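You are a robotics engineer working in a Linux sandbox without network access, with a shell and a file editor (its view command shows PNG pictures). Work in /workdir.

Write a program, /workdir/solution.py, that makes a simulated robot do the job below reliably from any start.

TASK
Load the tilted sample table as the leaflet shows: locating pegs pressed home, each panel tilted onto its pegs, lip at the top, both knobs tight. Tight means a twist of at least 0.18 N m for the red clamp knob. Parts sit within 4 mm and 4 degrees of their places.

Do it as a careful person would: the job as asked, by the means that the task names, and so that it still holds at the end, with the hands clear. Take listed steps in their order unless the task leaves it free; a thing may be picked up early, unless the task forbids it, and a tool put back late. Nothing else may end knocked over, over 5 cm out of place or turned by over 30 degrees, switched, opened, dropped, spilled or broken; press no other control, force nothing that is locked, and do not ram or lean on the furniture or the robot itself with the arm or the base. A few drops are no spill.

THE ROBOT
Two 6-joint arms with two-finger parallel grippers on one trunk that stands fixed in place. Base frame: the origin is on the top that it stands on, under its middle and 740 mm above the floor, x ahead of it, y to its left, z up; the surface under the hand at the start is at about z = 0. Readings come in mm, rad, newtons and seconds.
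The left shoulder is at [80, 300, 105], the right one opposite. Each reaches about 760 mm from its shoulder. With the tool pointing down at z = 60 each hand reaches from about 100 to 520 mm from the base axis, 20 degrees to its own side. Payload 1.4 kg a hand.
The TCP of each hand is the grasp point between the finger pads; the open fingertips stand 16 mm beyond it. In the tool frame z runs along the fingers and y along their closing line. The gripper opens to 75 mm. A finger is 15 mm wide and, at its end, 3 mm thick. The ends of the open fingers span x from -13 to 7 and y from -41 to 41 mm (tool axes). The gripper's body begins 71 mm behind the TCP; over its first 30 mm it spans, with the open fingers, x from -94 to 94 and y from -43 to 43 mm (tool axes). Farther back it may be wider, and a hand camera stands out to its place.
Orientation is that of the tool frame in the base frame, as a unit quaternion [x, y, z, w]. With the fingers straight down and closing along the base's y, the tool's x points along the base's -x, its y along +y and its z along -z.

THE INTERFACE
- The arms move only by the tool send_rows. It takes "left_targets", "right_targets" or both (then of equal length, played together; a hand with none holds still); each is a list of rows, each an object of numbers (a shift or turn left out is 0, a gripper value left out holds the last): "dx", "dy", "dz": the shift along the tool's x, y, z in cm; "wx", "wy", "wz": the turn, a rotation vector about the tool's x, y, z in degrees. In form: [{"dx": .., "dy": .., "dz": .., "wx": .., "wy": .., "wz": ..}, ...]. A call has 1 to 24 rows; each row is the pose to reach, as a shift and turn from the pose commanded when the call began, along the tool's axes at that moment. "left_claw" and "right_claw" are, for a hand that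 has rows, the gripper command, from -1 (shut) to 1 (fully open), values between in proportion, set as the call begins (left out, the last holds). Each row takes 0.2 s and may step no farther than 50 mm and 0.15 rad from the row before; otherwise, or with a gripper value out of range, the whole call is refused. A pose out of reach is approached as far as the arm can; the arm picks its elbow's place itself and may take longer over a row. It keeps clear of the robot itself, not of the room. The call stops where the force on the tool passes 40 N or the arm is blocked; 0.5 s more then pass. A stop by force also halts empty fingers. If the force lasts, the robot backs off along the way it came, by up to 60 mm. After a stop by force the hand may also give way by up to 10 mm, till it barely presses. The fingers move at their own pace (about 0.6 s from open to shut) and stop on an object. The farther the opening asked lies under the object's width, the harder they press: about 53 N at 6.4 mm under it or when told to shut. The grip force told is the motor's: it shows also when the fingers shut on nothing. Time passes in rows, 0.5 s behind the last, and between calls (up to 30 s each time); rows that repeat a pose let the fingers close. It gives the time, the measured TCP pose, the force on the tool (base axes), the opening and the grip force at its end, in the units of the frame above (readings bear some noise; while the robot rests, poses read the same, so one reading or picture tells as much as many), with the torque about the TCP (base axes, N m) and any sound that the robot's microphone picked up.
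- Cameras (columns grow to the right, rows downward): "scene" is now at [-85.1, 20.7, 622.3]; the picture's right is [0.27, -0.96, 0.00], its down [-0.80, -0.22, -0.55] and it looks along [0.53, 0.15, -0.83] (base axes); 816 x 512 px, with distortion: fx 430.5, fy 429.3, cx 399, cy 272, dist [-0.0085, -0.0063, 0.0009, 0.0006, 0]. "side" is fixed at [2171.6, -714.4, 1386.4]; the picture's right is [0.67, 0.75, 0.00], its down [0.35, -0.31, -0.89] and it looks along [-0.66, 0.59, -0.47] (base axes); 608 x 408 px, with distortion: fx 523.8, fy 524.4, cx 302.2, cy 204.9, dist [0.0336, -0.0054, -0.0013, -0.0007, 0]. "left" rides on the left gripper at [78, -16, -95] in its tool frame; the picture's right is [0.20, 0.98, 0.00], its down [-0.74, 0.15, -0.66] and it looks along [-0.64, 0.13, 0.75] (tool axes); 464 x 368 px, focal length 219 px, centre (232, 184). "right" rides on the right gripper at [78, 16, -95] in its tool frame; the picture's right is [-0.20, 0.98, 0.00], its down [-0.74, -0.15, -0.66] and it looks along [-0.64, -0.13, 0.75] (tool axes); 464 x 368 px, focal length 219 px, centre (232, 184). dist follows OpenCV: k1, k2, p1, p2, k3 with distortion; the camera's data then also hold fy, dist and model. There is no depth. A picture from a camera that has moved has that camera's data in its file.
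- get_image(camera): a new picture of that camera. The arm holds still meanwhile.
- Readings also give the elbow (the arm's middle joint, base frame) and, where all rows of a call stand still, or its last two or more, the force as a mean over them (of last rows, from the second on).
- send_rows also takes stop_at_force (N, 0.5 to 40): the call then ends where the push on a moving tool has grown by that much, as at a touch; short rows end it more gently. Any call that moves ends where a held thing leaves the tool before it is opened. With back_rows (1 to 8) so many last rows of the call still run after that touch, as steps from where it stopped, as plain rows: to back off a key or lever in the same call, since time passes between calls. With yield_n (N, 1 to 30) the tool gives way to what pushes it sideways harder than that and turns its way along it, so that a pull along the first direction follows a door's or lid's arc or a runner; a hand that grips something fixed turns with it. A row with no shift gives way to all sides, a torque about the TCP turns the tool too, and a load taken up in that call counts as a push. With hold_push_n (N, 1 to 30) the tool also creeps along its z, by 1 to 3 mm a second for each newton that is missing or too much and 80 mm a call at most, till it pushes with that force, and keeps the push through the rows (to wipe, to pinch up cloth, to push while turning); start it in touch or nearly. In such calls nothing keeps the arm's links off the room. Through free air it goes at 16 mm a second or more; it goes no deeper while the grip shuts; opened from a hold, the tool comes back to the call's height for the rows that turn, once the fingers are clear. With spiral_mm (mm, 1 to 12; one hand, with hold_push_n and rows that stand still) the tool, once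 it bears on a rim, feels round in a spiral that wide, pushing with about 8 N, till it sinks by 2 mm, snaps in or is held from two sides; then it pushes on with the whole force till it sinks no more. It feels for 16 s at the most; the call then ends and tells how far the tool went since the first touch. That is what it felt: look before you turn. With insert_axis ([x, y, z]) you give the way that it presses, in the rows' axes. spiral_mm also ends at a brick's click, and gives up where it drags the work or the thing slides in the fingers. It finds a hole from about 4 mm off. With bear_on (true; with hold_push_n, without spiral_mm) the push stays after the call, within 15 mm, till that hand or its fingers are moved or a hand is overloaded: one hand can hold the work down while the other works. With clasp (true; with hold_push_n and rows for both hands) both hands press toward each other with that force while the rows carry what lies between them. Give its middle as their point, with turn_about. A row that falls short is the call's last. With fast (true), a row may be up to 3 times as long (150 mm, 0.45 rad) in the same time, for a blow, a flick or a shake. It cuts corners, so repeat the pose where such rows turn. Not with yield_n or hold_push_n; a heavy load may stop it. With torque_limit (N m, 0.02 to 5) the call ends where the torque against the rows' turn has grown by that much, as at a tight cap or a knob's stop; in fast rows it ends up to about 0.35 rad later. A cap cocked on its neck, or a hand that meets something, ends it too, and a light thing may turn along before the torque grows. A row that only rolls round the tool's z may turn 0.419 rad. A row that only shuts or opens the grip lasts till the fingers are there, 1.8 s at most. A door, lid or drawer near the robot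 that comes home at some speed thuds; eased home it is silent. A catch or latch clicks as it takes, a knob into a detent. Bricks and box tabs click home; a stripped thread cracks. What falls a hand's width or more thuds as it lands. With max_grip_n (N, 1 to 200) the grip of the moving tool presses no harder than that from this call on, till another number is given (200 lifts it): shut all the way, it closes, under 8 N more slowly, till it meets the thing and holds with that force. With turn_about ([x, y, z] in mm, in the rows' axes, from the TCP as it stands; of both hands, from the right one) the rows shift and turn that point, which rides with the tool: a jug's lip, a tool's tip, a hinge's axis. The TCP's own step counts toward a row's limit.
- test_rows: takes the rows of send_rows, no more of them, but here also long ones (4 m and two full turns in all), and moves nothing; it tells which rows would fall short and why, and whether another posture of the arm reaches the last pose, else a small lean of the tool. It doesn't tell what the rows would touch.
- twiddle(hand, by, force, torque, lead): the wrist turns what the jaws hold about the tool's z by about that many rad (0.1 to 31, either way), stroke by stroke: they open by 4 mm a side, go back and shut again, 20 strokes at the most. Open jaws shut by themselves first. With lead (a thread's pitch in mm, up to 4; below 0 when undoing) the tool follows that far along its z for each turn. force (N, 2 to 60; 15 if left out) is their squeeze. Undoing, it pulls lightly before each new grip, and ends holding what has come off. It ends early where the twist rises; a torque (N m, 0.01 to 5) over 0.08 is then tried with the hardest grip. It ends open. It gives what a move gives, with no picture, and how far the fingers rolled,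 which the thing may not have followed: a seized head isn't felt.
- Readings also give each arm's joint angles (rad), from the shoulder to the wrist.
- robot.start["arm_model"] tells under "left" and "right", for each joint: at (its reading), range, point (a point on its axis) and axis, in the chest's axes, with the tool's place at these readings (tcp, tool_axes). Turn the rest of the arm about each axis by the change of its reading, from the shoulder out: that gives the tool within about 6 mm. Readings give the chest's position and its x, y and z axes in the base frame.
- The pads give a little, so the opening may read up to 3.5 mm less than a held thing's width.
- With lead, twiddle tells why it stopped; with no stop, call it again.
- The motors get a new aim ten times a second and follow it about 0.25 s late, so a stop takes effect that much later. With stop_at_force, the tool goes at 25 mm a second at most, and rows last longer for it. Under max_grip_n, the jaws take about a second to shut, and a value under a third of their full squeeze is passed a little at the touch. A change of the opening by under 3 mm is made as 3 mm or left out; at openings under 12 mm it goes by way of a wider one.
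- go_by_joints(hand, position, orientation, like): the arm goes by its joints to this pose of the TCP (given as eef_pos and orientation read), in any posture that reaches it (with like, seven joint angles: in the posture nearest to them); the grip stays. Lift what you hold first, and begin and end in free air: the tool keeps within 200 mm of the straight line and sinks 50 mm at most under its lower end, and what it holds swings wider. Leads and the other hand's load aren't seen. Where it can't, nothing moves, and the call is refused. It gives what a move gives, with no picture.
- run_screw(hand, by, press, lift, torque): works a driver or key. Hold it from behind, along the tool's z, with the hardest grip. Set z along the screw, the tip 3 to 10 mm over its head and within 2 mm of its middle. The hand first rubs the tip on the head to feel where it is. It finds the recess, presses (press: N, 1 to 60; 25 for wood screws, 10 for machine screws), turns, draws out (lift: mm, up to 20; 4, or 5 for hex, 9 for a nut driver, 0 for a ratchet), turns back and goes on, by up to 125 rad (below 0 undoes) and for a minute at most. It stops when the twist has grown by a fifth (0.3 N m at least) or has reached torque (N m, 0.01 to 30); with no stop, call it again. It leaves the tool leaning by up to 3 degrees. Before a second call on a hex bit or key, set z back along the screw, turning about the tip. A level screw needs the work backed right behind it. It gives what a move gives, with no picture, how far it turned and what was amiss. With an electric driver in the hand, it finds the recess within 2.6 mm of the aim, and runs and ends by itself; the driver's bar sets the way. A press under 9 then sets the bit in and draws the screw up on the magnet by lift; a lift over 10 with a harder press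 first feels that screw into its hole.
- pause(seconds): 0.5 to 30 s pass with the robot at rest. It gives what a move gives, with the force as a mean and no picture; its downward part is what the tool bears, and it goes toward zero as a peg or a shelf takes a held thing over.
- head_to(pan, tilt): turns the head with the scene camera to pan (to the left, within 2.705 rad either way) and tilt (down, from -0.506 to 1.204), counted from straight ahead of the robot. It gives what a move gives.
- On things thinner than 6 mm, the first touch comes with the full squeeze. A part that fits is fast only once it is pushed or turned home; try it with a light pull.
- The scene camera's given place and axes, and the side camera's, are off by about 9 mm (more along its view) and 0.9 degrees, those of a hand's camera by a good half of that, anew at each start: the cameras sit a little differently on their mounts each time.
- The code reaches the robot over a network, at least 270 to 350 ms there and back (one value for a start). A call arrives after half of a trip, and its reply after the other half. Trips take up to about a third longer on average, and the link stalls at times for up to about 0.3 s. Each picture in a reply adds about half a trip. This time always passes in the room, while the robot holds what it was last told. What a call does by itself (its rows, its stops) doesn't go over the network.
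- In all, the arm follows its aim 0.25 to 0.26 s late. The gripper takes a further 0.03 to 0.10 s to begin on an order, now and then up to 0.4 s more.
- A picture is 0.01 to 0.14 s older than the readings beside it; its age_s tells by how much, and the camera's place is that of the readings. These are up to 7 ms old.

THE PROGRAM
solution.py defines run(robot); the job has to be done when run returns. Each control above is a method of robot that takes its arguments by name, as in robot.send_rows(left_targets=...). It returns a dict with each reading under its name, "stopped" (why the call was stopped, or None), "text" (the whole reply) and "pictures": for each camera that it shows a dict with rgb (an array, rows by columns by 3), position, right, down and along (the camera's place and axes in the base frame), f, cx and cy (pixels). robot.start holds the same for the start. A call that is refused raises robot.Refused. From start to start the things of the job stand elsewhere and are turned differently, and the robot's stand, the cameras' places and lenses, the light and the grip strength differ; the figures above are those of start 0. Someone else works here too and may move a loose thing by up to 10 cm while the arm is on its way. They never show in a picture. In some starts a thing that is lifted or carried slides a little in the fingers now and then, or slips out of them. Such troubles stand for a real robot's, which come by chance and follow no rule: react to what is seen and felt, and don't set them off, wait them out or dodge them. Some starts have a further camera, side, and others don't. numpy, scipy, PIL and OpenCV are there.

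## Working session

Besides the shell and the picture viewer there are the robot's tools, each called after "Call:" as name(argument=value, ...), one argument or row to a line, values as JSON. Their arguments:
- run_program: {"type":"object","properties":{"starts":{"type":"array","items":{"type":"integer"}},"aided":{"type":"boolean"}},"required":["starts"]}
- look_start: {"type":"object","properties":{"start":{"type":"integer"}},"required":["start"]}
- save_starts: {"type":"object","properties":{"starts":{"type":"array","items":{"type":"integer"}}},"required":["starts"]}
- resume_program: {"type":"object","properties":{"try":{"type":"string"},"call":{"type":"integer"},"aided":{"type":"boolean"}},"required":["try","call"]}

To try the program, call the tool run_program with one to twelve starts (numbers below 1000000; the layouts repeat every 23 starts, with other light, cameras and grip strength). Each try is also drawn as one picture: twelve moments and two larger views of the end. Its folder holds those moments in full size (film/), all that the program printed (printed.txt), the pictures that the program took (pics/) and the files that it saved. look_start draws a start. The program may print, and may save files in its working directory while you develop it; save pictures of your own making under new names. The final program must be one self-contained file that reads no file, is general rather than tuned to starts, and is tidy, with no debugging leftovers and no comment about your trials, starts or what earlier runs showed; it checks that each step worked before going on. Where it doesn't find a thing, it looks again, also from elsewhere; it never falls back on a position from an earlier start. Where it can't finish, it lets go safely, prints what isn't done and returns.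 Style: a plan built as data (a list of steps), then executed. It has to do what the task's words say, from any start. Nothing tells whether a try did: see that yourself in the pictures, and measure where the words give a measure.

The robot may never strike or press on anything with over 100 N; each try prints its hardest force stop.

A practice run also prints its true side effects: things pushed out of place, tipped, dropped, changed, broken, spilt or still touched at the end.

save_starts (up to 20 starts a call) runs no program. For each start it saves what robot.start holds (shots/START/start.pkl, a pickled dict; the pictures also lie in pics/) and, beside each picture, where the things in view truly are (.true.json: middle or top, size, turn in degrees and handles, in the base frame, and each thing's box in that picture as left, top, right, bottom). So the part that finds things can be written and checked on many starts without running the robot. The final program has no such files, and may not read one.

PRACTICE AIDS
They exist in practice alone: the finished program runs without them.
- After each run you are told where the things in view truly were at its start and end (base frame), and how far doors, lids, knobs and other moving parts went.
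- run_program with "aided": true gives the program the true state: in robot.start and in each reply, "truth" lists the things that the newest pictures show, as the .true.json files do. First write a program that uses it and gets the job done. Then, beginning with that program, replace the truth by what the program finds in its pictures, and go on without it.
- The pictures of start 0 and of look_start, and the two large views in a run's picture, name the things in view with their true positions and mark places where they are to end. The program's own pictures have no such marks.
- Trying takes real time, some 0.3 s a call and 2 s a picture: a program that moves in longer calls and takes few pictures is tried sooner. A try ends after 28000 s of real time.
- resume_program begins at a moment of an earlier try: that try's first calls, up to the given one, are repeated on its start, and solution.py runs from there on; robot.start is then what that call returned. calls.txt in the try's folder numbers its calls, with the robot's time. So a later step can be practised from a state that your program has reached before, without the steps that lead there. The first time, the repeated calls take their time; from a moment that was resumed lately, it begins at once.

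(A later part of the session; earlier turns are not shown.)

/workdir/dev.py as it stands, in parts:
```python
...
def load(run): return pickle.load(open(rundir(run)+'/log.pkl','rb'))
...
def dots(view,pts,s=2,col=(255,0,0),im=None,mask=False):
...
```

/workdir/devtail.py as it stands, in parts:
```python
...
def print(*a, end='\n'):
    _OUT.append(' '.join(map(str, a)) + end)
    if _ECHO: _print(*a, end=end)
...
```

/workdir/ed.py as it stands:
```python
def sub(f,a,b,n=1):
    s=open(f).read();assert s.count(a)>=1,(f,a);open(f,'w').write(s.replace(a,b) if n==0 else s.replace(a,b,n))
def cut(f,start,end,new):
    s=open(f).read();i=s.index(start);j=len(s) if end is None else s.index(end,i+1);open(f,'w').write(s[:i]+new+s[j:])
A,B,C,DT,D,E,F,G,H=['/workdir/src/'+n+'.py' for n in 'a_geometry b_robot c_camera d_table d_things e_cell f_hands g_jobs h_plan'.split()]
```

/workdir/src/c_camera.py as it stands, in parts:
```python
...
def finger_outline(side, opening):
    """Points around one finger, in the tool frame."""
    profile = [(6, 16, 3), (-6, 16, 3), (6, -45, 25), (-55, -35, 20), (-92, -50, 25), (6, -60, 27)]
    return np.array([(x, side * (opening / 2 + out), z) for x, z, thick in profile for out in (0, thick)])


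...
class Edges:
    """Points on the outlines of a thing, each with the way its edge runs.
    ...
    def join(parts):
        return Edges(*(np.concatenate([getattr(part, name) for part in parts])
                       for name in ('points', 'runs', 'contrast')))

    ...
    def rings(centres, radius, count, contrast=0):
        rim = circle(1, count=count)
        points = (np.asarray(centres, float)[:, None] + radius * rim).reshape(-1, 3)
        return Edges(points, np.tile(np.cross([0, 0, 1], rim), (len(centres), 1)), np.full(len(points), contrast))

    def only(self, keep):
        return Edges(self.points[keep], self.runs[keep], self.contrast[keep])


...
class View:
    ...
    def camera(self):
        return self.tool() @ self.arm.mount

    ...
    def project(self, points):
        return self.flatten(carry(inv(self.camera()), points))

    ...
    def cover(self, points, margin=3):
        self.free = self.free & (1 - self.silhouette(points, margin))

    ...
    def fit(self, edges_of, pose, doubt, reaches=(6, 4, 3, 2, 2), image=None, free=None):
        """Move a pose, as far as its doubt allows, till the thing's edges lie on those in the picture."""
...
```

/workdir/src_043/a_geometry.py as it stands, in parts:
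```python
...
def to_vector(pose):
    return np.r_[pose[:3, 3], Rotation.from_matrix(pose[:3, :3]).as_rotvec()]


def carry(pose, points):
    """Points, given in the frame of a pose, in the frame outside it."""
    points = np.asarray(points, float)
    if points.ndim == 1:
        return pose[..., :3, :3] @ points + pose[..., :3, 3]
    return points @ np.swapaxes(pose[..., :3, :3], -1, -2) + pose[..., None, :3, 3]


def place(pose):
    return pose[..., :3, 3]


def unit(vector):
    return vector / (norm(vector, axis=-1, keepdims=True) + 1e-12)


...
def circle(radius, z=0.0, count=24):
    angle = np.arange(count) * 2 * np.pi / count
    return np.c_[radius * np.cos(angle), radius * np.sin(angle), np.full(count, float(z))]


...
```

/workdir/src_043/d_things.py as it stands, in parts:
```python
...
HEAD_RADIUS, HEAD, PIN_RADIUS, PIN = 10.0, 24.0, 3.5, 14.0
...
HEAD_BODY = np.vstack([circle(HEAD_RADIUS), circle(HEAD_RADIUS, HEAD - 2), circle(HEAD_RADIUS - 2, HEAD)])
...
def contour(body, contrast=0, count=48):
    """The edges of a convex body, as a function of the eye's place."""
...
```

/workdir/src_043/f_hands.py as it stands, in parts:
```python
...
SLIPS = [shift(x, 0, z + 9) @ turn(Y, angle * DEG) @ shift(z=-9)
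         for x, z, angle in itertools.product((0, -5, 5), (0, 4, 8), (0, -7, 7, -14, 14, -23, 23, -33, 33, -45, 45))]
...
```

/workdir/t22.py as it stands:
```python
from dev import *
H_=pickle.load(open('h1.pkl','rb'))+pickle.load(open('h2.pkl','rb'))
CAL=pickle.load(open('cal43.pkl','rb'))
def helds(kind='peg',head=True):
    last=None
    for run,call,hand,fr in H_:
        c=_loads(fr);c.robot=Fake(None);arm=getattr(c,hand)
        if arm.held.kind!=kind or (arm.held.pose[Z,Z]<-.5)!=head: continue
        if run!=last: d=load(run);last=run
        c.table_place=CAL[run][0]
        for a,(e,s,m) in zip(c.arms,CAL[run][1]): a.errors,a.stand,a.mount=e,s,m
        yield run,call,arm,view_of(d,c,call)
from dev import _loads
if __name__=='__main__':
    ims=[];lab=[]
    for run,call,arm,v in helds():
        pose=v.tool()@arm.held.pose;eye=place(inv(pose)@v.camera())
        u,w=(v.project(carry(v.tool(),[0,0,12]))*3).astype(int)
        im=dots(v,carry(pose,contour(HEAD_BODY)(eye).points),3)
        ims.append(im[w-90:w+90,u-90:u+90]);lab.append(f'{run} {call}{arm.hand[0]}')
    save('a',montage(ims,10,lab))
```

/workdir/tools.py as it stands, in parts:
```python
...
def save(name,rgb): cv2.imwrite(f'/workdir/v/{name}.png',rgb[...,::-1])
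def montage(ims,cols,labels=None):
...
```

View /workdir/v/a.png

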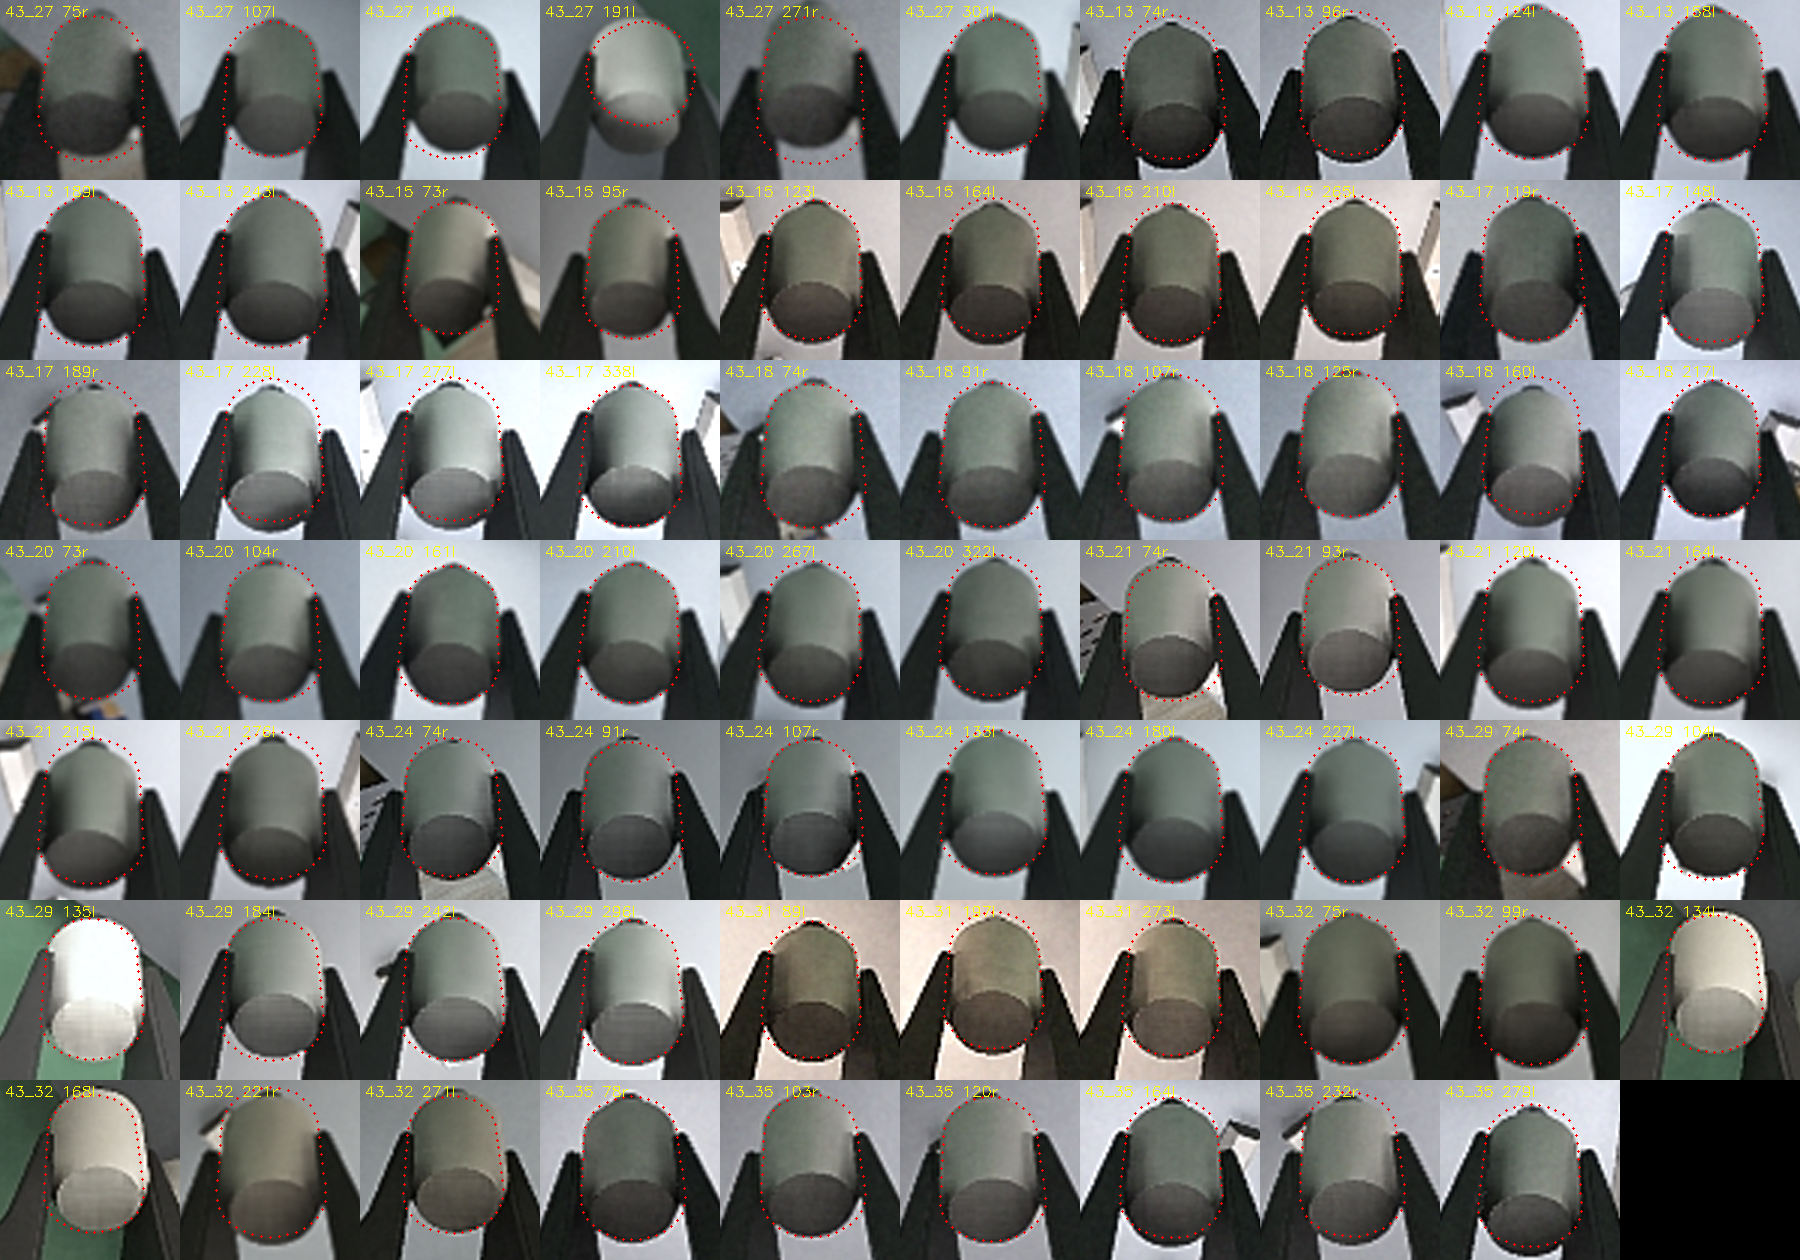

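```bash
cd /workdir && export OMP_NUM_THREADS=1 && cat > t26.py <<'E'
from t22 import *
head=int(sys.argv[1]);R=float(sys.argv[2])
def head_edges(eye):
    rim=Edges.rings([[0,0,HEAD]],R,24)
    near=(rim.points[:,:2]@unit(eye[:2])>-2)&(eye[Z]>HEAD)
    return Edges.join([contour(HEAD_BODY)(eye),rim.only(near)])
ims=[];lab=[];rows=[]
for run,call,arm,v in helds(head=bool(head)):
    v.free=np.ones_like(v.free)
    for side in (-1,1): v.cover(carry(v.tool(),finger_outline(side,v.opening+2.4)),2)
    tool=v.tool();p0=tool@arm.held.pose
    ff=lambda s:v.fit(head_edges,tool@s@arm.held.pose,[2,.7,2,1e-3,.03,1e-3],(6,4,3,2,2))
    m=lambda f:f.support*f.share
    a=ff(np.eye(4));b=max(map(ff,SLIPS),key=m)
    tv=lambda f:(to_vector(inv(p0)@f.pose)*[1,1,1,57,57,57]).round(1)
    rows.append([a.share,m(b)/m(a),*tv(a)])
    if m(b)/m(a)>1.2 or a.share<.6: print(run,call,a.agreeing,round(a.share,2),tv(a),round(m(b)/m(a),2),round(b.share,2),tv(b))
    pose=(b if m(b)>1.6*m(a) else a).pose;eye=place(inv(pose)@v.camera())
    u,w=(v.project(carry(v.tool(),[0,0,12]))*3).astype(int)
    im=dots(v,carry(pose,head_edges(eye).points),3,mask=True)
    ims.append(im[w-90:w+90,u-90:u+90]);lab.append(f'{run} {call}{arm.hand[0]}')
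rows=np.array(rows);print(len(rows),rows.mean(0),rows.std(0),rows.min(0),rows.max(0),sep='\n')
save('a',montage(ims[:50],10,lab))
E
(python3 t26.py 1 8.8 > o1.txt &  python3 t26.py 1 9.4 > o2.txt; wait); cat o1.txt o2.txt
```

```text
43_27 140 24 0.73 [-0.8  0.8 -0.9 -0.  -0.1  0. ] 1.28 0.83 [ 0.4  1.2 -4.2 -0.   5.6  0. ]
43_27 191 27 0.66 [-0.4 -1.1 -0.5  0.  -0.3 -0. ] 1.34 0.86 [-2.6  0.1  5.   0.  24.3  0. ]
43_27 271 20 0.59 [-1.9  0.1 -2.2  0.  -0.7 -0. ] 1.31 0.74 [-0.5 -0.4 -5.6  0.   5.9 -0. ]
43_27 301 25 0.71 [-0.4  0.8 -0.8 -0.   0.5  0. ] 1.39 0.89 [ 0.8  1.2 -3.9 -0.   5.3  0. ]
43_13 74 22 0.65 [ 1.8 -0.3  0.8  0.   1.3 -0. ] 1.42 0.83 [ 4.  -1.  -2.4  0.   2.1 -0. ]
43_13 96 24 0.67 [ 1.2 -0.4  0.8  0.   1.5  0. ] 1.3 0.83 [ 1.6 -0.5 -0.8  0.   5.2 -0. ]
43_13 124 27 0.77 [ 0.7  0.4 -1.  -0.   1.5 -0. ] 1.24 0.89 [ 2.   0.7 -3.1 -0.   2.3  0. ]
43_13 189 27 0.75 [ 0.6  0.3 -1.4 -0.   1.4 -0. ] 1.3 0.86 [ 2.1  0.7 -3.4 -0.   1.9 -0. ]
43_13 243 27 0.75 [ 0.5  0.5 -1.3 -0.   1.1 -0. ] 1.4 0.92 [ 1.9  0.8 -3.2 -0.   2.   0. ]
43_15 95 21 0.7 [ 0.1 -0.3 -0.6  0.   0.6  0. ] 1.44 0.91 [ 1.5 -0.7 -3.8  0.   5.8 -0. ]
43_15 164 29 0.81 [ 1.8  0.3  0.5 -0.   1.6  0. ] 1.2 0.89 [ 2.7  0.4 -0.8 -0.   2.2  0. ]
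43_17 119 22 0.65 [ 1.5 -0.3 -0.8  0.   0.3  0. ] 1.51 0.86 [ 3.2 -0.6 -3.3  0.   1.6 -0. ]
43_17 189 25 0.78 [ 0.8 -0.8  1.   0.   1.  -0. ] 1.37 0.91 [ 4.4 -0.7 -2.9  0.   1.6  0. ]
43_18 74 18 0.58 [-0.3 -0.4  0.1  0.   0.9 -0. ] 1.43 0.77 [ 0.2 -0.4 -1.8  0.   5.8 -0. ]
43_18 107 20 0.61 [ 1.  -0.5 -0.1  0.   0.5  0. ] 1.59 0.82 [ 2.4 -0.6 -3.3  0.   5.9 -0. ]
43_18 125 23 0.66 [ 0.3 -0.3 -0.1  0.   1.1  0. ] 1.24 0.83 [ 2.4 -1.  -2.8  0.   1.5 -0. ]
43_18 160 26 0.76 [ 2.4  0.4  0.9 -0.   1.7  0. ] 1.24 0.85 [ 3.5  0.5 -0.5 -0.   2.   0. ]
43_18 217 26 0.72 [ 1.   0.3 -0.3 -0.   0.7 -0. ] 1.34 0.89 [ 1.3  0.5 -1.9 -0.   5.1  0. ]
43_20 73 21 0.64 [ 0.  -0.3  0.6  0.   1.4  0. ] 1.22 0.71 [ 1.9 -0.7 -3.7  0.   6.2 -0. ]
43_20 104 20 0.71 [ 0.7 -0.3 -0.3  0.   0.8 -0. ] 1.32 0.83 [ 1.3 -0.5 -2.2  0.   5.4 -0. ]
43_20 267 27 0.77 [ 1.   0.3  0.4 -0.   2.  -0. ] 1.24 0.89 [ 1.9  0.4 -1.  -0.   2.5  0. ]
43_20 322 28 0.82 [ 1.8  0.1 -0.2 -0.   1.5  0. ] 1.24 0.92 [ 3.2  0.5 -3.3 -0.   5.4  0. ]
43_21 93 24 0.71 [-0.6 -0.5 -0.5  0.   1.  -0. ] 1.47 0.94 [ 0.4 -0.9 -2.   0.   1.8 -0. ]
43_21 120 23 0.74 [ 2.2  0.  -0.2 -0.   1.2  0. ] 1.33 0.84 [ 3.1  0.2 -1.4 -0.   2.1 -0. ]
43_21 164 22 0.71 [ 2.4  0.  -0.5 -0.   1.1 -0. ] 1.52 0.97 [ 5.   0.7 -4.1 -0.   2.7 -0. ]
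43_21 215 25 0.74 [ 2.4  0.2 -0.7 -0.   1.  -0. ] 1.6 0.89 [ 4.1  0.4 -3.  -0.   2.1 -0. ]
43_21 276 27 0.84 [ 2.8  0.  -0.4 -0.   1.2 -0. ] 1.21 0.91 [ 4.3  0.3 -2.5 -0.   2.1 -0. ]
43_24 91 25 0.71 [-0.4 -0.6 -0.5  0.   0.8 -0. ] 1.24 0.86 [ 1.5 -1.1 -3.6  0.   2.1 -0. ]
43_24 107 24 0.69 [-0.1 -0.1 -0.4  0.   1.2 -0. ] 1.4 0.82 [ 2.5 -1.1 -3.9  0.   1.6 -0. ]
43_24 133 24 0.65 [ 1.1  0.6 -0.7 -0.   0.6  0. ] 1.34 0.89 [ 1.4  0.7 -2.3 -0.   5.   0. ]
43_24 180 24 0.71 [ 0.7  0.5 -1.  -0.   1.  -0. ] 1.38 0.84 [ 2.2  0.9 -3.6 -0.   2.4  0. ]
43_24 227 22 0.69 [ 1.4  0.4 -0.8 -0.   1.2  0. ] 1.45 0.79 [ 3.   0.8 -3.2 -0.   2.   0. ]
43_29 104 25 0.76 [-0.3  0.5 -0.7 -0.   1.2  0. ] 1.29 0.85 [ 0.4  0.6 -1.9 -0.   2.2  0. ]
43_31 89 21 0.64 [ 0.8  0.2  0.1 -0.   1.3 -0. ] 1.49 0.82 [ 1.3  0.4 -1.5 -0.   5.1  0. ]
43_31 197 27 0.77 [ 1.4  0.4  0.  -0.   1.3 -0. ] 1.41 0.97 [ 1.6  0.5 -1.4 -0.   5.   0. ]
43_31 273 25 0.76 [ 1.   0.3 -0.2 -0.   1.2 -0. ] 1.41 0.92 [ 2.3  0.7 -3.4 -0.   5.6  0. ]
43_32 75 23 0.62 [ 0.7 -0.3 -0.4  0.   0.4  0. ] 1.28 0.78 [ 1.2 -0.4 -2.3  0.   5.5 -0. ]
43_32 99 25 0.69 [ 1.8 -0.2 -1.   0.   0.4  0. ] 1.3 0.81 [ 2.6 -0.4 -2.2  0.   1.5  0. ]
43_32 168 30 0.86 [-2.2  0.5  1.2 -0.   2.2  0. ] 1.21 0.94 [-2.3  0.5  0.5 -0.   5.3  0. ]
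43_32 221 27 0.73 [ 1.7 -0.4  0.2  0.   1.2 -0. ] 1.36 0.87 [ 3.8 -0.8 -2.5  0.   1.7  0. ]
43_35 120 30 0.81 [-0.  -0.5 -0.   0.   1.8  0. ] 1.26 0.9 [ 1.1 -1.  -1.5  0.   2.  -0. ]
43_27 75 21 0.64 [-0.   0.4 -1.2  0.  -0.3 -0. ] 1.27 0.63 [-5.  -1.1  2.2  0.   7.5 -0. ]
43_27 140 23 0.74 [-0.9  0.7 -0.7 -0.  -0.5  0. ] 1.52 0.91 [ 0.4  1.2 -4.2 -0.   6.   0. ]
43_27 271 20 0.61 [-1.8  0.1 -2.3  0.  -0.7 -0. ] 1.24 0.7 [-0.4 -0.5 -5.8  0.   6.4 -0. ]
43_27 301 24 0.77 [-0.5  0.7 -0.5 -0.  -0.4  0. ] 1.37 0.88 [ 0.8  1.2 -3.9 -0.   6.1  0. ]
43_13 74 25 0.74 [ 1.6 -0.2  1.2  0.   0.1 -0. ] 1.33 0.86 [ 2.9 -0.4 -2.2 -0.   6.4  0. ]
43_13 124 21 0.64 [ 0.6  0.3 -0.8 -0.   0.6 -0. ] 1.6 0.83 [ 1.7  0.7 -3.5 -0.   5.6  0. ]
43_13 158 22 0.63 [ 0.6  0.2 -0.6 -0.   0.5 -0. ] 1.48 0.83 [ 1.9  0.6 -3.5 -0.   5.7  0. ]
43_13 189 22 0.65 [ 0.5  0.3 -1.1 -0.   0.2 -0. ] 1.47 0.82 [ 1.7  0.7 -4.  -0.   5.8  0. ]
43_13 243 22 0.67 [ 0.3  0.4 -0.9 -0.  -0.3 -0. ] 1.5 0.85 [ 1.6  0.8 -3.8 -0.   5.9  0. ]
43_15 73 19 0.66 [-0.2 -0.1  0.5  0.   0.7  0. ] 1.48 0.77 [ 0.4 -0.2 -1.4  0.   6.3 -0. ]
43_15 95 21 0.7 [-0.  -0.2 -0.4  0.  -0.3 -0. ] 1.5 0.87 [ 1.4 -0.7 -3.8  0.   6.3 -0. ]
43_15 123 21 0.66 [ 0.8  0.3  0.2 -0.   1.2  0. ] 1.58 0.91 [ 1.3  0.4 -1.5 -0.   5.5  0. ]
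43_15 164 22 0.65 [ 1.7  0.2  0.8 -0.   0.9  0. ] 1.57 0.88 [ 2.3  0.3 -1.1 -0.   5.7  0. ]
43_15 210 19 0.59 [ 0.8  0.3  0.6 -0.   1.2  0. ] 1.62 0.84 [ 1.4  0.3 -1.3 -0.   5.6  0. ]
43_15 265 23 0.72 [ 1.6  0.2  0.4 -0.   0.8  0. ] 1.44 0.91 [ 2.   0.3 -1.4 -0.   5.5  0. ]
43_17 119 23 0.7 [ 1.4 -0.1 -0.6  0.  -0.4  0. ] 1.23 0.79 [ 2.9 -0.5 -4.1  0.   6.4 -0. ]
43_17 148 20 0.62 [ 1.5  0.2  0.7 -0.   0.4  0. ] 1.39 0.78 [ 3.1  0.6 -2.7 -0.   6.5  0. ]
43_17 228 21 0.7 [ 2.4  0.1  0.5 -0.   1.   0. ] 1.5 0.88 [ 3.8  0.6 -2.5 -0.   6.   0. ]
43_17 277 21 0.66 [ 1.8  0.2  0.7 -0.   1.1 -0. ] 1.44 0.88 [ 3.1  0.6 -2.4 -0.   5.9  0. ]
43_17 338 19 0.59 [ 0.3  0.3  0.  -0.   0.5  0. ] 1.64 0.81 [ 0.9  0.5 -2.  -0.   5.9  0. ]
43_18 74 21 0.7 [-0.3 -0.3  0.2  0.  -0.1 -0. ] 1.4 0.84 [ 1.2 -0.7 -3.4  0.   6.7 -0. ]
43_18 107 22 0.71 [ 0.9 -0.3  0.1  0.  -0.3  0. ] 1.53 0.84 [ 2.4 -0.7 -3.3  0.   6.3 -0. ]
43_18 125 21 0.66 [ 0.2 -0.2  0.2  0.  -0.1  0. ] 1.47 0.85 [ 1.6 -0.7 -3.2  0.   6.5 -0. ]
43_18 160 20 0.62 [ 2.4  0.3  1.  -0.   1.   0. ] 1.52 0.79 [ 3.7  0.7 -2.1 -0.   6.1  0. ]
43_18 217 25 0.76 [ 0.9  0.3 -0.1 -0.  -0.1 -0. ] 1.22 0.82 [ 1.4  0.5 -2.1 -0.   5.8  0. ]
43_20 73 17 0.57 [ 0.3 -0.4  0.1  0.   0.3 -0. ] 1.74 0.76 [ 2.1 -0.7 -3.8  0.   6.5 -0. ]
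43_20 104 19 0.7 [ 0.7 -0.3 -0.3  0.  -0.2  0. ] 1.47 0.9 [ 1.2 -0.5 -2.5  0.   6.4 -0. ]
43_20 161 22 0.65 [ 0.3  0.2 -0.1  0.   0.7 -0. ] 1.54 0.83 [ 0.8  0.3 -2.  -0.   5.6  0. ]
43_20 210 22 0.69 [-0.1  0.3  0.  -0.   0.6  0. ] 1.53 0.85 [ 0.5  0.4 -2.  -0.   5.8  0. ]
43_20 267 20 0.62 [ 0.8  0.2  0.7 -0.   0.8  0. ] 1.6 0.82 [ 1.4  0.4 -1.2 -0.   5.8  0. ]
43_20 322 22 0.67 [ 1.7  0.1  0.1 -0.   0.2  0. ] 1.59 0.88 [ 3.1  0.4 -3.2 -0.   6.1  0. ]
43_21 74 21 0.68 [-1.2 -0.4  0.2  0.   0.2  0. ] 1.43 0.91 [ 0.4 -0.8 -3.4  0.   6.3 -0. ]
43_21 120 21 0.68 [ 2.1 -0.   0.  -0.   0.2  0. ] 1.68 0.88 [ 3.6  0.4 -3.1 -0.   6.1  0. ]
43_21 164 21 0.68 [ 2.1  0.  -0.1 -0.  -0.2  0. ] 1.7 0.84 [ 3.7  0.4 -3.4 -0.   6.2  0. ]
43_21 215 24 0.75 [ 2.1 -0.  -0.2 -0.  -0.4  0. ] 1.73 0.88 [ 3.8  0.4 -3.6 -0.   6.1 -0. ]
43_21 276 23 0.72 [ 2.7  0.  -0.2 -0.   0.   0. ] 1.49 0.88 [ 4.1  0.4 -3.2 -0.   6.   0. ]
43_24 74 23 0.72 [ 0.3 -0.3  0.5  0.   0.8  0. ] 1.36 0.88 [ 0.7 -0.4 -1.2  0.   5.7 -0. ]
43_24 91 22 0.65 [-0.5 -0.5 -0.3  0.   0.4 -0. ] 1.46 0.88 [ 0.8 -0.7 -3.7  0.   6.3 -0. ]
43_24 107 24 0.73 [-0.3  0.   0.   0.  -0.1 -0. ] 1.22 0.82 [ 0.2 -0.1 -2.   0.   5.8 -0. ]
43_24 133 25 0.74 [ 0.9  0.4 -0.4 -0.  -0.5  0. ] 1.28 0.85 [ 2.2  0.8 -3.6 -0.   5.9  0. ]
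43_24 180 21 0.66 [ 0.5  0.4 -0.6 -0.  -0.4  0. ] 1.53 0.79 [ 1.9  0.8 -4.  -0.   5.9  0. ]
43_24 227 21 0.66 [ 1.3  0.4 -0.5 -0.  -0.4  0. ] 1.49 0.79 [ 2.7  0.8 -3.8 -0.   6.   0. ]
43_29 74 20 0.59 [-0.1 -0.4 -0.1  0.   0.7  0. ] 1.42 0.79 [ 0.5 -0.6 -2.3  0.   6.1  0. ]
43_29 104 21 0.66 [-0.4  0.4 -0.4 -0.   0.2  0. ] 1.52 0.85 [ 0.8  0.8 -3.5 -0.   6.1  0. ]
43_29 135 24 0.75 [-0.6  0.4  0.8 -0.   0.3  0. ] 1.46 0.94 [-0.1  0.5 -1.2 -0.   6.3  0. ]
43_29 184 22 0.71 [-1.   0.4 -0.1 -0.   0.4  0. ] 1.58 0.91 [-0.5  0.6 -2.1 -0.   5.7  0. ]
43_29 242 20 0.67 [-0.6  0.4  0.5 -0.   0.7  0. ] 1.44 0.84 [-0.   0.6 -1.5 -0.   5.8  0. ]
43_29 296 21 0.7 [ 0.3  0.3  0.3 -0.   0.4 -0. ] 1.52 0.87 [ 1.8  0.7 -2.9 -0.   6.1  0. ]
43_31 89 23 0.72 [ 0.7  0.2  0.3 -0.   0.1 -0. ] 1.43 0.88 [ 2.2  0.6 -3.1 -0.   6.3  0. ]
43_31 197 25 0.76 [ 1.2  0.3  0.4 -0.  -0.   0. ] 1.4 0.94 [ 2.5  0.6 -3.  -0.   6.2  0. ]
43_32 75 24 0.67 [ 0.5 -0.1 -0.1 -0.  -0.3  0. ] 1.31 0.78 [ 1.8 -0.5 -3.3  0.   6.3  0. ]
43_32 99 26 0.72 [ 1.6 -0.  -0.6 -0.  -0.   0. ] 1.32 0.86 [ 2.9 -0.4 -3.8 -0.   6.1  0. ]
43_32 134 24 0.77 [-1.8  0.6  1.4 -0.   1.3  0. ] 1.52 0.91 [-2.   0.6  0.7 -0.   5.8  0. ]
43_32 168 25 0.76 [-2.1  0.5  1.2 -0.   0.5  0. ] 1.52 0.91 [-2.4  0.5  0.5 -0.   6.   0. ]
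43_32 221 27 0.69 [ 1.3 -0.8  0.7  0.   0.2  0. ] 1.32 0.69 [ 5.8 -1.4 -4.6  0.   2.  -0. ]
43_32 271 22 0.67 [-1.   0.3  0.4 -0.   1.2 -0. ] 1.36 0.85 [-0.7  0.7 -1.8 -0.   6.6  0. ]
43_35 78 26 0.72 [ 0.3 -0.2  0.2 -0.   0.9 -0. ] 1.27 0.81 [ 0.8 -0.3 -1.6 -0.   5.7 -0. ]
43_35 103 22 0.61 [-0.7 -0.2  0.2 -0.   0.9 -0. ] 1.72 0.76 [ 2.7 -1.2 -6.4  0.   7.  -0. ]
43_35 120 25 0.69 [-0.3 -0.2  0.5 -0.   0.8  0. ] 1.48 0.86 [ 0.2 -0.3 -1.3 -0.   5.9  0. ]
43_35 164 19 0.61 [ 0.6  0.1  1.5 -0.   1.3  0. ] 1.42 0.84 [ 1.2  0.4 -0.7 -0.   6.5  0. ]
43_35 232 33 0.77 [ 1.1 -1.1  1.   0.   1.3 -0. ] 1.21 0.91 [ 2.8 -1.2 -2.7  0.   5.8 -0. ]
43_35 279 20 0.67 [ 1.1  0.2  1.2 -0.   1.6 -0. ] 1.44 0.87 [ 1.7  0.3 -0.6 -0.   5.9  0. ]Traceback (most recent call last):
  File "/workdir/t26.py", line 22, in <module>
    rows=np.array(rows);print(len(rows),rows.mean(0),rows.std(0),rows.min(0),rows.max(0),sep='\n')
                        ~~~~~^^^^^^^^^^^^^^^^^^^^^^^^^^^^^^^^^^^^^^^^^^^^^^^^^^^^^^^^^^^^^^^^^^^^^
TypeError: print() got an unexpected keyword argument 'sep'
Traceback (most recent call last):
  File "/workdir/t26.py", line 22, in <module>
    rows=np.array(rows);print(len(rows),rows.mean(0),rows.std(0),rows.min(0),rows.max(0),sep='\n')
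                        ~~~~~^^^^^^^^^^^^^^^^^^^^^^^^^^^^^^^^^^^^^^^^^^^^^^^^^^^^^^^^^^^^^^^^^^^^^
TypeError: print() got an unexpected keyword argument 'sep'
```

View /workdir/v/a.png

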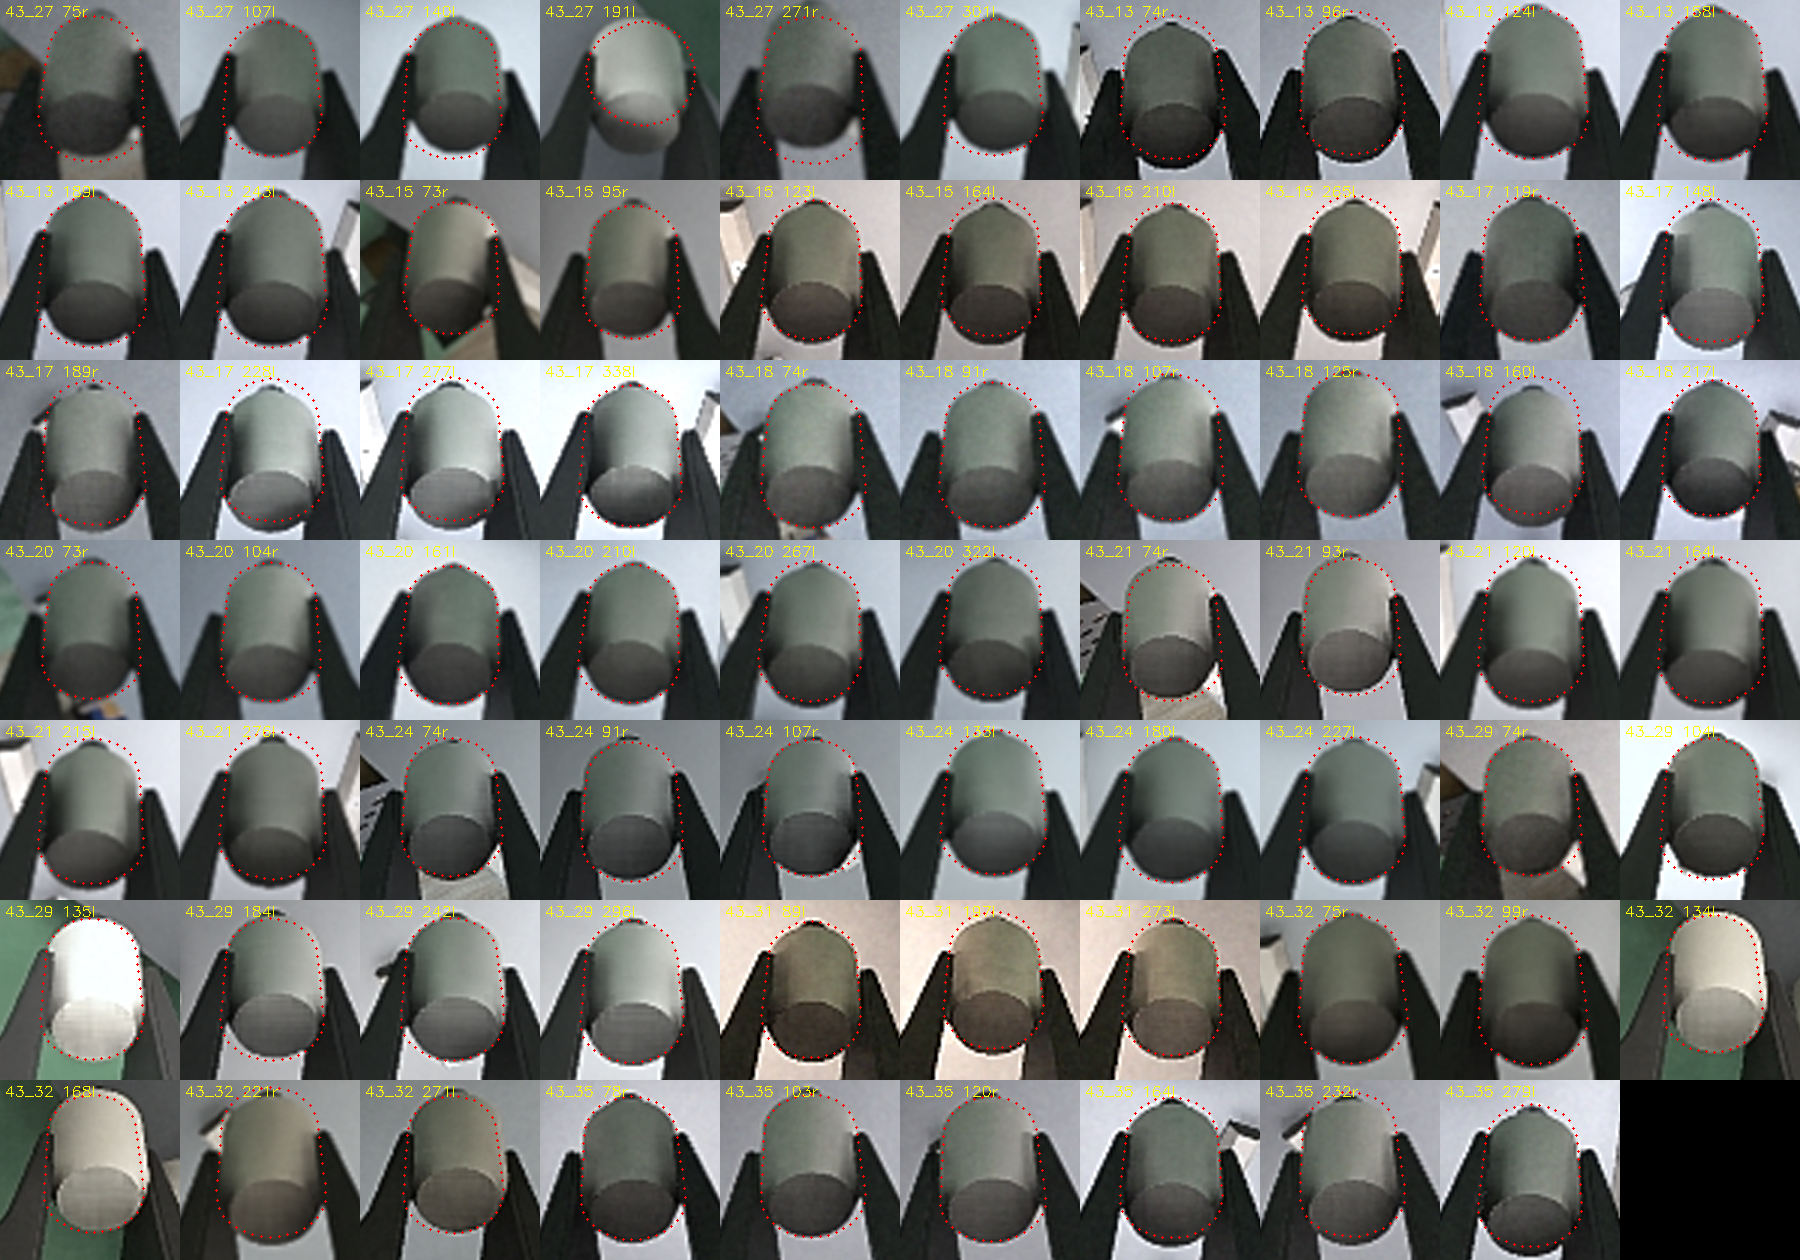

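```bash
cd /workdir && export OMP_NUM_THREADS=1 && cat > t27.py <<'E'
from t22 import *
from scipy.optimize import least_squares
V=[]
for run,call,arm,v in helds():
    if (run,call)==('43_27',191): continue
    v.free=np.ones_like(v.free)
    for side in (-1,1): v.cover(carry(v.tool(),finger_outline(side,v.opening+2.4)),2)
    V.append((v,inv(arm.mount)@arm.held.pose,run,call))
def body(p): return np.vstack([circle(p[0]-p[1],p[2],48),circle(p[0],p[2]+p[1],48),circle(p[0],p[4]-p[5],48),circle(p[3],p[4],48)])
def edges(p,eye):
    rim=Edges.rings([[0,0,p[4]]],p[6],24);near=(rim.points[:,:2]@unit(eye[:2])>2)
    return Edges.join([contour(body(p))(eye),rim.only(near)])
def score(p,show=False):
    tot=0;rows=[]
    for v,seen,run,call in V[::2] if not show else V:
        p0=v.camera()@seen
        f=v.fit(lambda eye:edges(p,eye),p0,[1.5,.7,1.5,1e-3,.01,1e-3],(5,3,2,2));tot+=f.support*f.share
        rows.append([f.share,*(to_vector(inv(p0)@f.pose)*[1,1,1,57,57,57])[[0,1,2,4]]])
    if show: print(np.mean(rows,0),np.std(rows,0),np.min(rows,0))
    return tot/len(rows)
p=np.array([10,.01,0,8,24,2,8.8]);best=score(p);score(p,True)
for step in (.6,.3):
  for it in range(2):
    for k in (0,1,2,3,5,6):
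        for s in (step,-step):
            for _ in range(4):
                q=p.copy();q[k]+=s
                if q[1]<0 or q[5]<0: break
                sc=score(q)
                if sc>best+.02: p,best=q,sc
                else: break
    print(p,best)
score(p,True)
ims=[]
for v,seen,run,call in V[::7]:
    f=v.fit(lambda eye:edges(p,eye),v.camera()@seen,[1.5,.7,1.5,1e-3,.01,1e-3],(5,3,2,2))
    u,w=(v.project(carry(v.tool(),[0,0,12]))*6).astype(int)
    ims.append(dots(v,carry(f.pose,edges(p,place(inv(seen))).points),6,mask=True)[w-180:w+180,u-180:u+180])
save('a',montage(ims,5))
E
time python3 t27.py
```

```text
[0.66 0.55 0.07 0.11 0.1 ] [0.05 0.96 0.38 0.65 0.05] [ 0.47 -1.86 -1.1  -2.22 -0.04]
[ 9.4   0.01 -1.2   7.4  24.    3.8   8.2 ] 23.381247970557983
[ 9.4   0.01 -1.8   7.4  24.    4.4   8.2 ] 23.89340605929219
[ 9.4   0.01 -1.8   7.7  24.    4.1   8.2 ] 24.093206401634745
[ 9.4   0.01 -1.8   7.7  24.    4.1   8.2 ] 24.093206401634745
[0.9  0.42 0.02 0.82 0.11] [0.05 0.92 0.36 0.65 0.06] [ 0.77 -1.75 -0.64 -1.56 -0.01]
real	0m11.268s
user	0m10.933s
sys	0m0.387s
```

View /workdir/v/a.png

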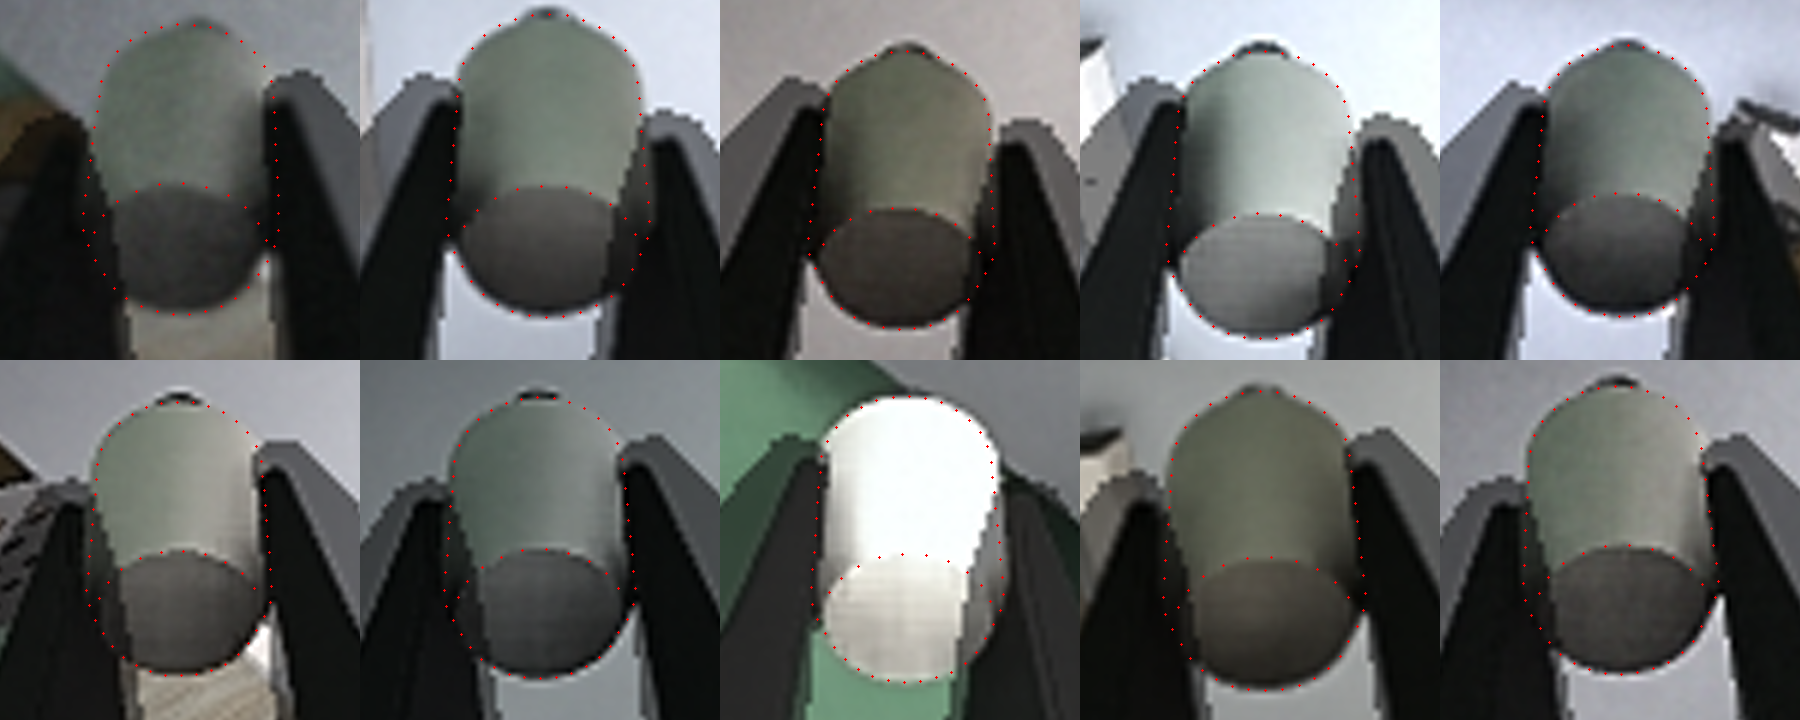

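```bash
cd /workdir && export OMP_NUM_THREADS=1 && python3 - <<'E'
from ed import *
cut('t27.py','def body','def score','''def body(p): return np.vstack([circle(p[0],p[1],48),circle(p[2],p[3],48),circle(p[4],p[5],48)])
def edges(p,eye):
    rim=Edges.rings([[0,0,p[5]]],p[4],24);near=(rim.points[:,:2]@unit(eye[:2])>2)
    return Edges.join([contour(body(p))(eye),rim.only(near)])
''')
sub('t27.py',"p=np.array([10,.01,0,8,24,2,8.8])","p=np.array([10,0,9.3,12,8.3,24])")
sub('t27.py',"(0,1,2,3,5,6)","(0,1,2,3,4)")
sub('t27.py',"                if q[1]<0 or q[5]<0: break\n","")
sub('t27.py',"(.6,.3)","(.4,.2)")
E
time python3 t27.py; python3 - <<'E'
import json,glob
f=sorted(glob.glob('/workdir/shots/0/pics/*true.json')+glob.glob('/workdir/shots/0/*true.json'))[0]
t=json.load(open(f));t=t if isinstance(t,list) else t.get('things',t)
for x in t:
    print({k:v for k,v in x.items() if k in('name','size','centre','yaw','top')})
E
```

```text
[0.84 0.61 0.06 0.03 0.12] [0.08 0.97 0.39 0.68 0.07] [ 0.59 -1.78 -0.86 -2.36 -0.08]
[10.  -0.4  8.9 12.8  7.9 24. ] 24.856352526225784
[10.   0.   8.9 12.8  7.9 24. ] 25.443382641242106
[10.   0.   8.9 12.8  7.9 24. ] 25.443382641242106
[10.   0.   8.9 12.8  7.9 24. ] 25.443382641242106
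[0.87 0.34 0.03 0.63 0.05] [0.05 0.96 0.27 0.69 0.07] [ 0.71 -1.93 -0.65 -1.97 -0.09]
{'name': 'silver sample panel', 'centre': [152.0, 460.0, 41.0], 'size': [110.0, 150.0, 22.0], 'yaw': -122.0}
{'name': 'gold sample panel', 'centre': [440.0, 510.0, 41.0], 'size': [110.0, 150.0, 22.0], 'yaw': -112.0}
{'name': 'black sample panel', 'centre': [523.0, -87.0, 41.0], 'size': [110.0, 150.0, 22.0], 'yaw': -61.0}
{'name': 'white locating peg', 'centre': [220.0, 33.0, 10.0], 'size': [20.0, 20.0, 38.0], 'yaw': -3.0}
{'name': 'white locating peg', 'centre': [277.0, 3.0, 10.0], 'size': [20.0, 20.0, 38.0], 'yaw': -16.0}
{'name': 'white locating peg', 'centre': [238.0, -120.0, 25.0], 'size': [20.0, 20.0, 38.0], 'yaw': -90.0}
{'name': 'white locating peg', 'centre': [292.0, -120.0, 25.0], 'size': [20.0, 20.0, 38.0], 'yaw': -90.0}
{'name': 'white locating peg', 'centre': [277.0, -253.0, 10.0], 'size': [20.0, 20.0, 38.0], 'yaw': 42.0}
{'name': 'white locating peg', 'centre': [292.0, -172.0, 25.0], 'size': [20.0, 20.0, 38.0], 'yaw': -90.0}
{'name': 'red clamp knob', 'centre': [417.0, -219.0, 13.0], 'size': [40.0, 40.0, 26.0], 'yaw': -47.0}
{'name': 'red clamp knob', 'centre': [435.0, -332.0, 13.0], 'size': [40.0, 40.0, 26.0], 'yaw': -76.0}
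{'name': 'peg block', 'centre': [265.0, -120.0, 10.0], 'size': [156.0, 100.0, 20.0], 'yaw': -90.0}
{'name': 'panel rest', 'centre': [152.0, 460.0, 15.0], 'size': [90.0, 110.0, 30.0], 'yaw': -122.0}
{'name': 'panel rest', 'centre': [523.0, -87.0, 15.0], 'size': [90.0, 110.0, 30.0], 'yaw': -61.0}
{'name': 'panel rest', 'centre': [440.0, 510.0, 15.0], 'size': [90.0, 110.0, 30.0], 'yaw': -112.0}
{'name': 'batch tag carton', 'centre': [700.0, -435.0, 45.0], 'size': [140.0, 110.0, 90.0], 'yaw': -101.0}
real	0m9.554s
user	0m9.324s
sys	0m0.313s
```

```bash
cd /workdir && export OMP_NUM_THREADS=1 && cat t15.py && time python3 t15.py 2>&1 | tail -15
```

```text
from dev import *
C_=pickle.load(open('c1.pkl','rb'))+pickle.load(open('c2.pkl','rb'))
def views():
    last=None
    for run,call,free,block in C_:
        if run!=last:
            d=load(run);ks=sorted(k for k,v in d['ck'].items() if 'peg 6' in v[0]);c=cell_of(d,ks[0]);last=run
            truth=[(t.middle(),t.pose) for t in c.things if t.kind=='peg'];c.things=[t for t in c.things if t.kind!='peg']
        yield run,call,view_of(d,c,call),free,None if block is None else Thing('block',block),truth
if __name__=='__main__':
    import time;t0=time.time();o=[];false=[]
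    R={}
    for run,call,w,free,block,truth in views():
        R.setdefault(run,[]).append((call,w,free,find_pegs(w,colours(w),free,block),truth))
    for run,rows in R.items():
        pegs=[]
        for p,pose in rows[0][4]:
            hs=[np.arctan2(*t.pose[1::-1,Z]) for r in rows for t in r[3] if norm((t.middle()-p)[:2])<15]
            h=min(hs,key=lambda a:sum(min(abs((a-b+np.pi)%(2*np.pi)-np.pi),.3) for b in hs)) if hs else 0
            pegs.append((p,np.degrees(h),0 if pose[Z,Z]>.7 else 90))
        for call,w,free,found,_ in rows:
            eye=place(w.camera())
            for p,yaw,tilt in pegs:
                if norm(p-eye)<380 and w.shows(w.project(p+corners([-12]*3,[12]*3)),free).all():
                    m=[t for t in found if norm((t.middle()-p)[:2])<15]
                    o.append((run,call,p.round(),norm(p-eye),yaw,tilt,m[0].pose if m else None))
            false+=[(run,call,t.middle().round()) for t in found if all(norm((t.middle()-p)[:2])>15 for p,_,_ in pegs)]
    pickle.dump((o,false),open(sys.argv[1],'wb'))
    e=np.array([abs((np.degrees(np.arctan2(x[-1][1,2],x[-1][0,2]))-x[4]+180)%360-180) for x in o if x[-1] is not None and x[5]>45])
    print(len(o),'missed',sum(x[-1] is None for x in o),'false',len(false),'heading',(e>10).sum(),(e>150).sum(),np.percentile(e,[50,80,90]),'time',time.time()-t0)
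Traceback (most recent call last):
  File "/workdir/t15.py", line 28, in <module>
    pickle.dump((o,false),open(sys.argv[1],'wb'))
                               ~~~~~~~~^^^
IndexError: list index out of range
real	0m23.993s
user	0m23.564s
sys	0m0.380s
```

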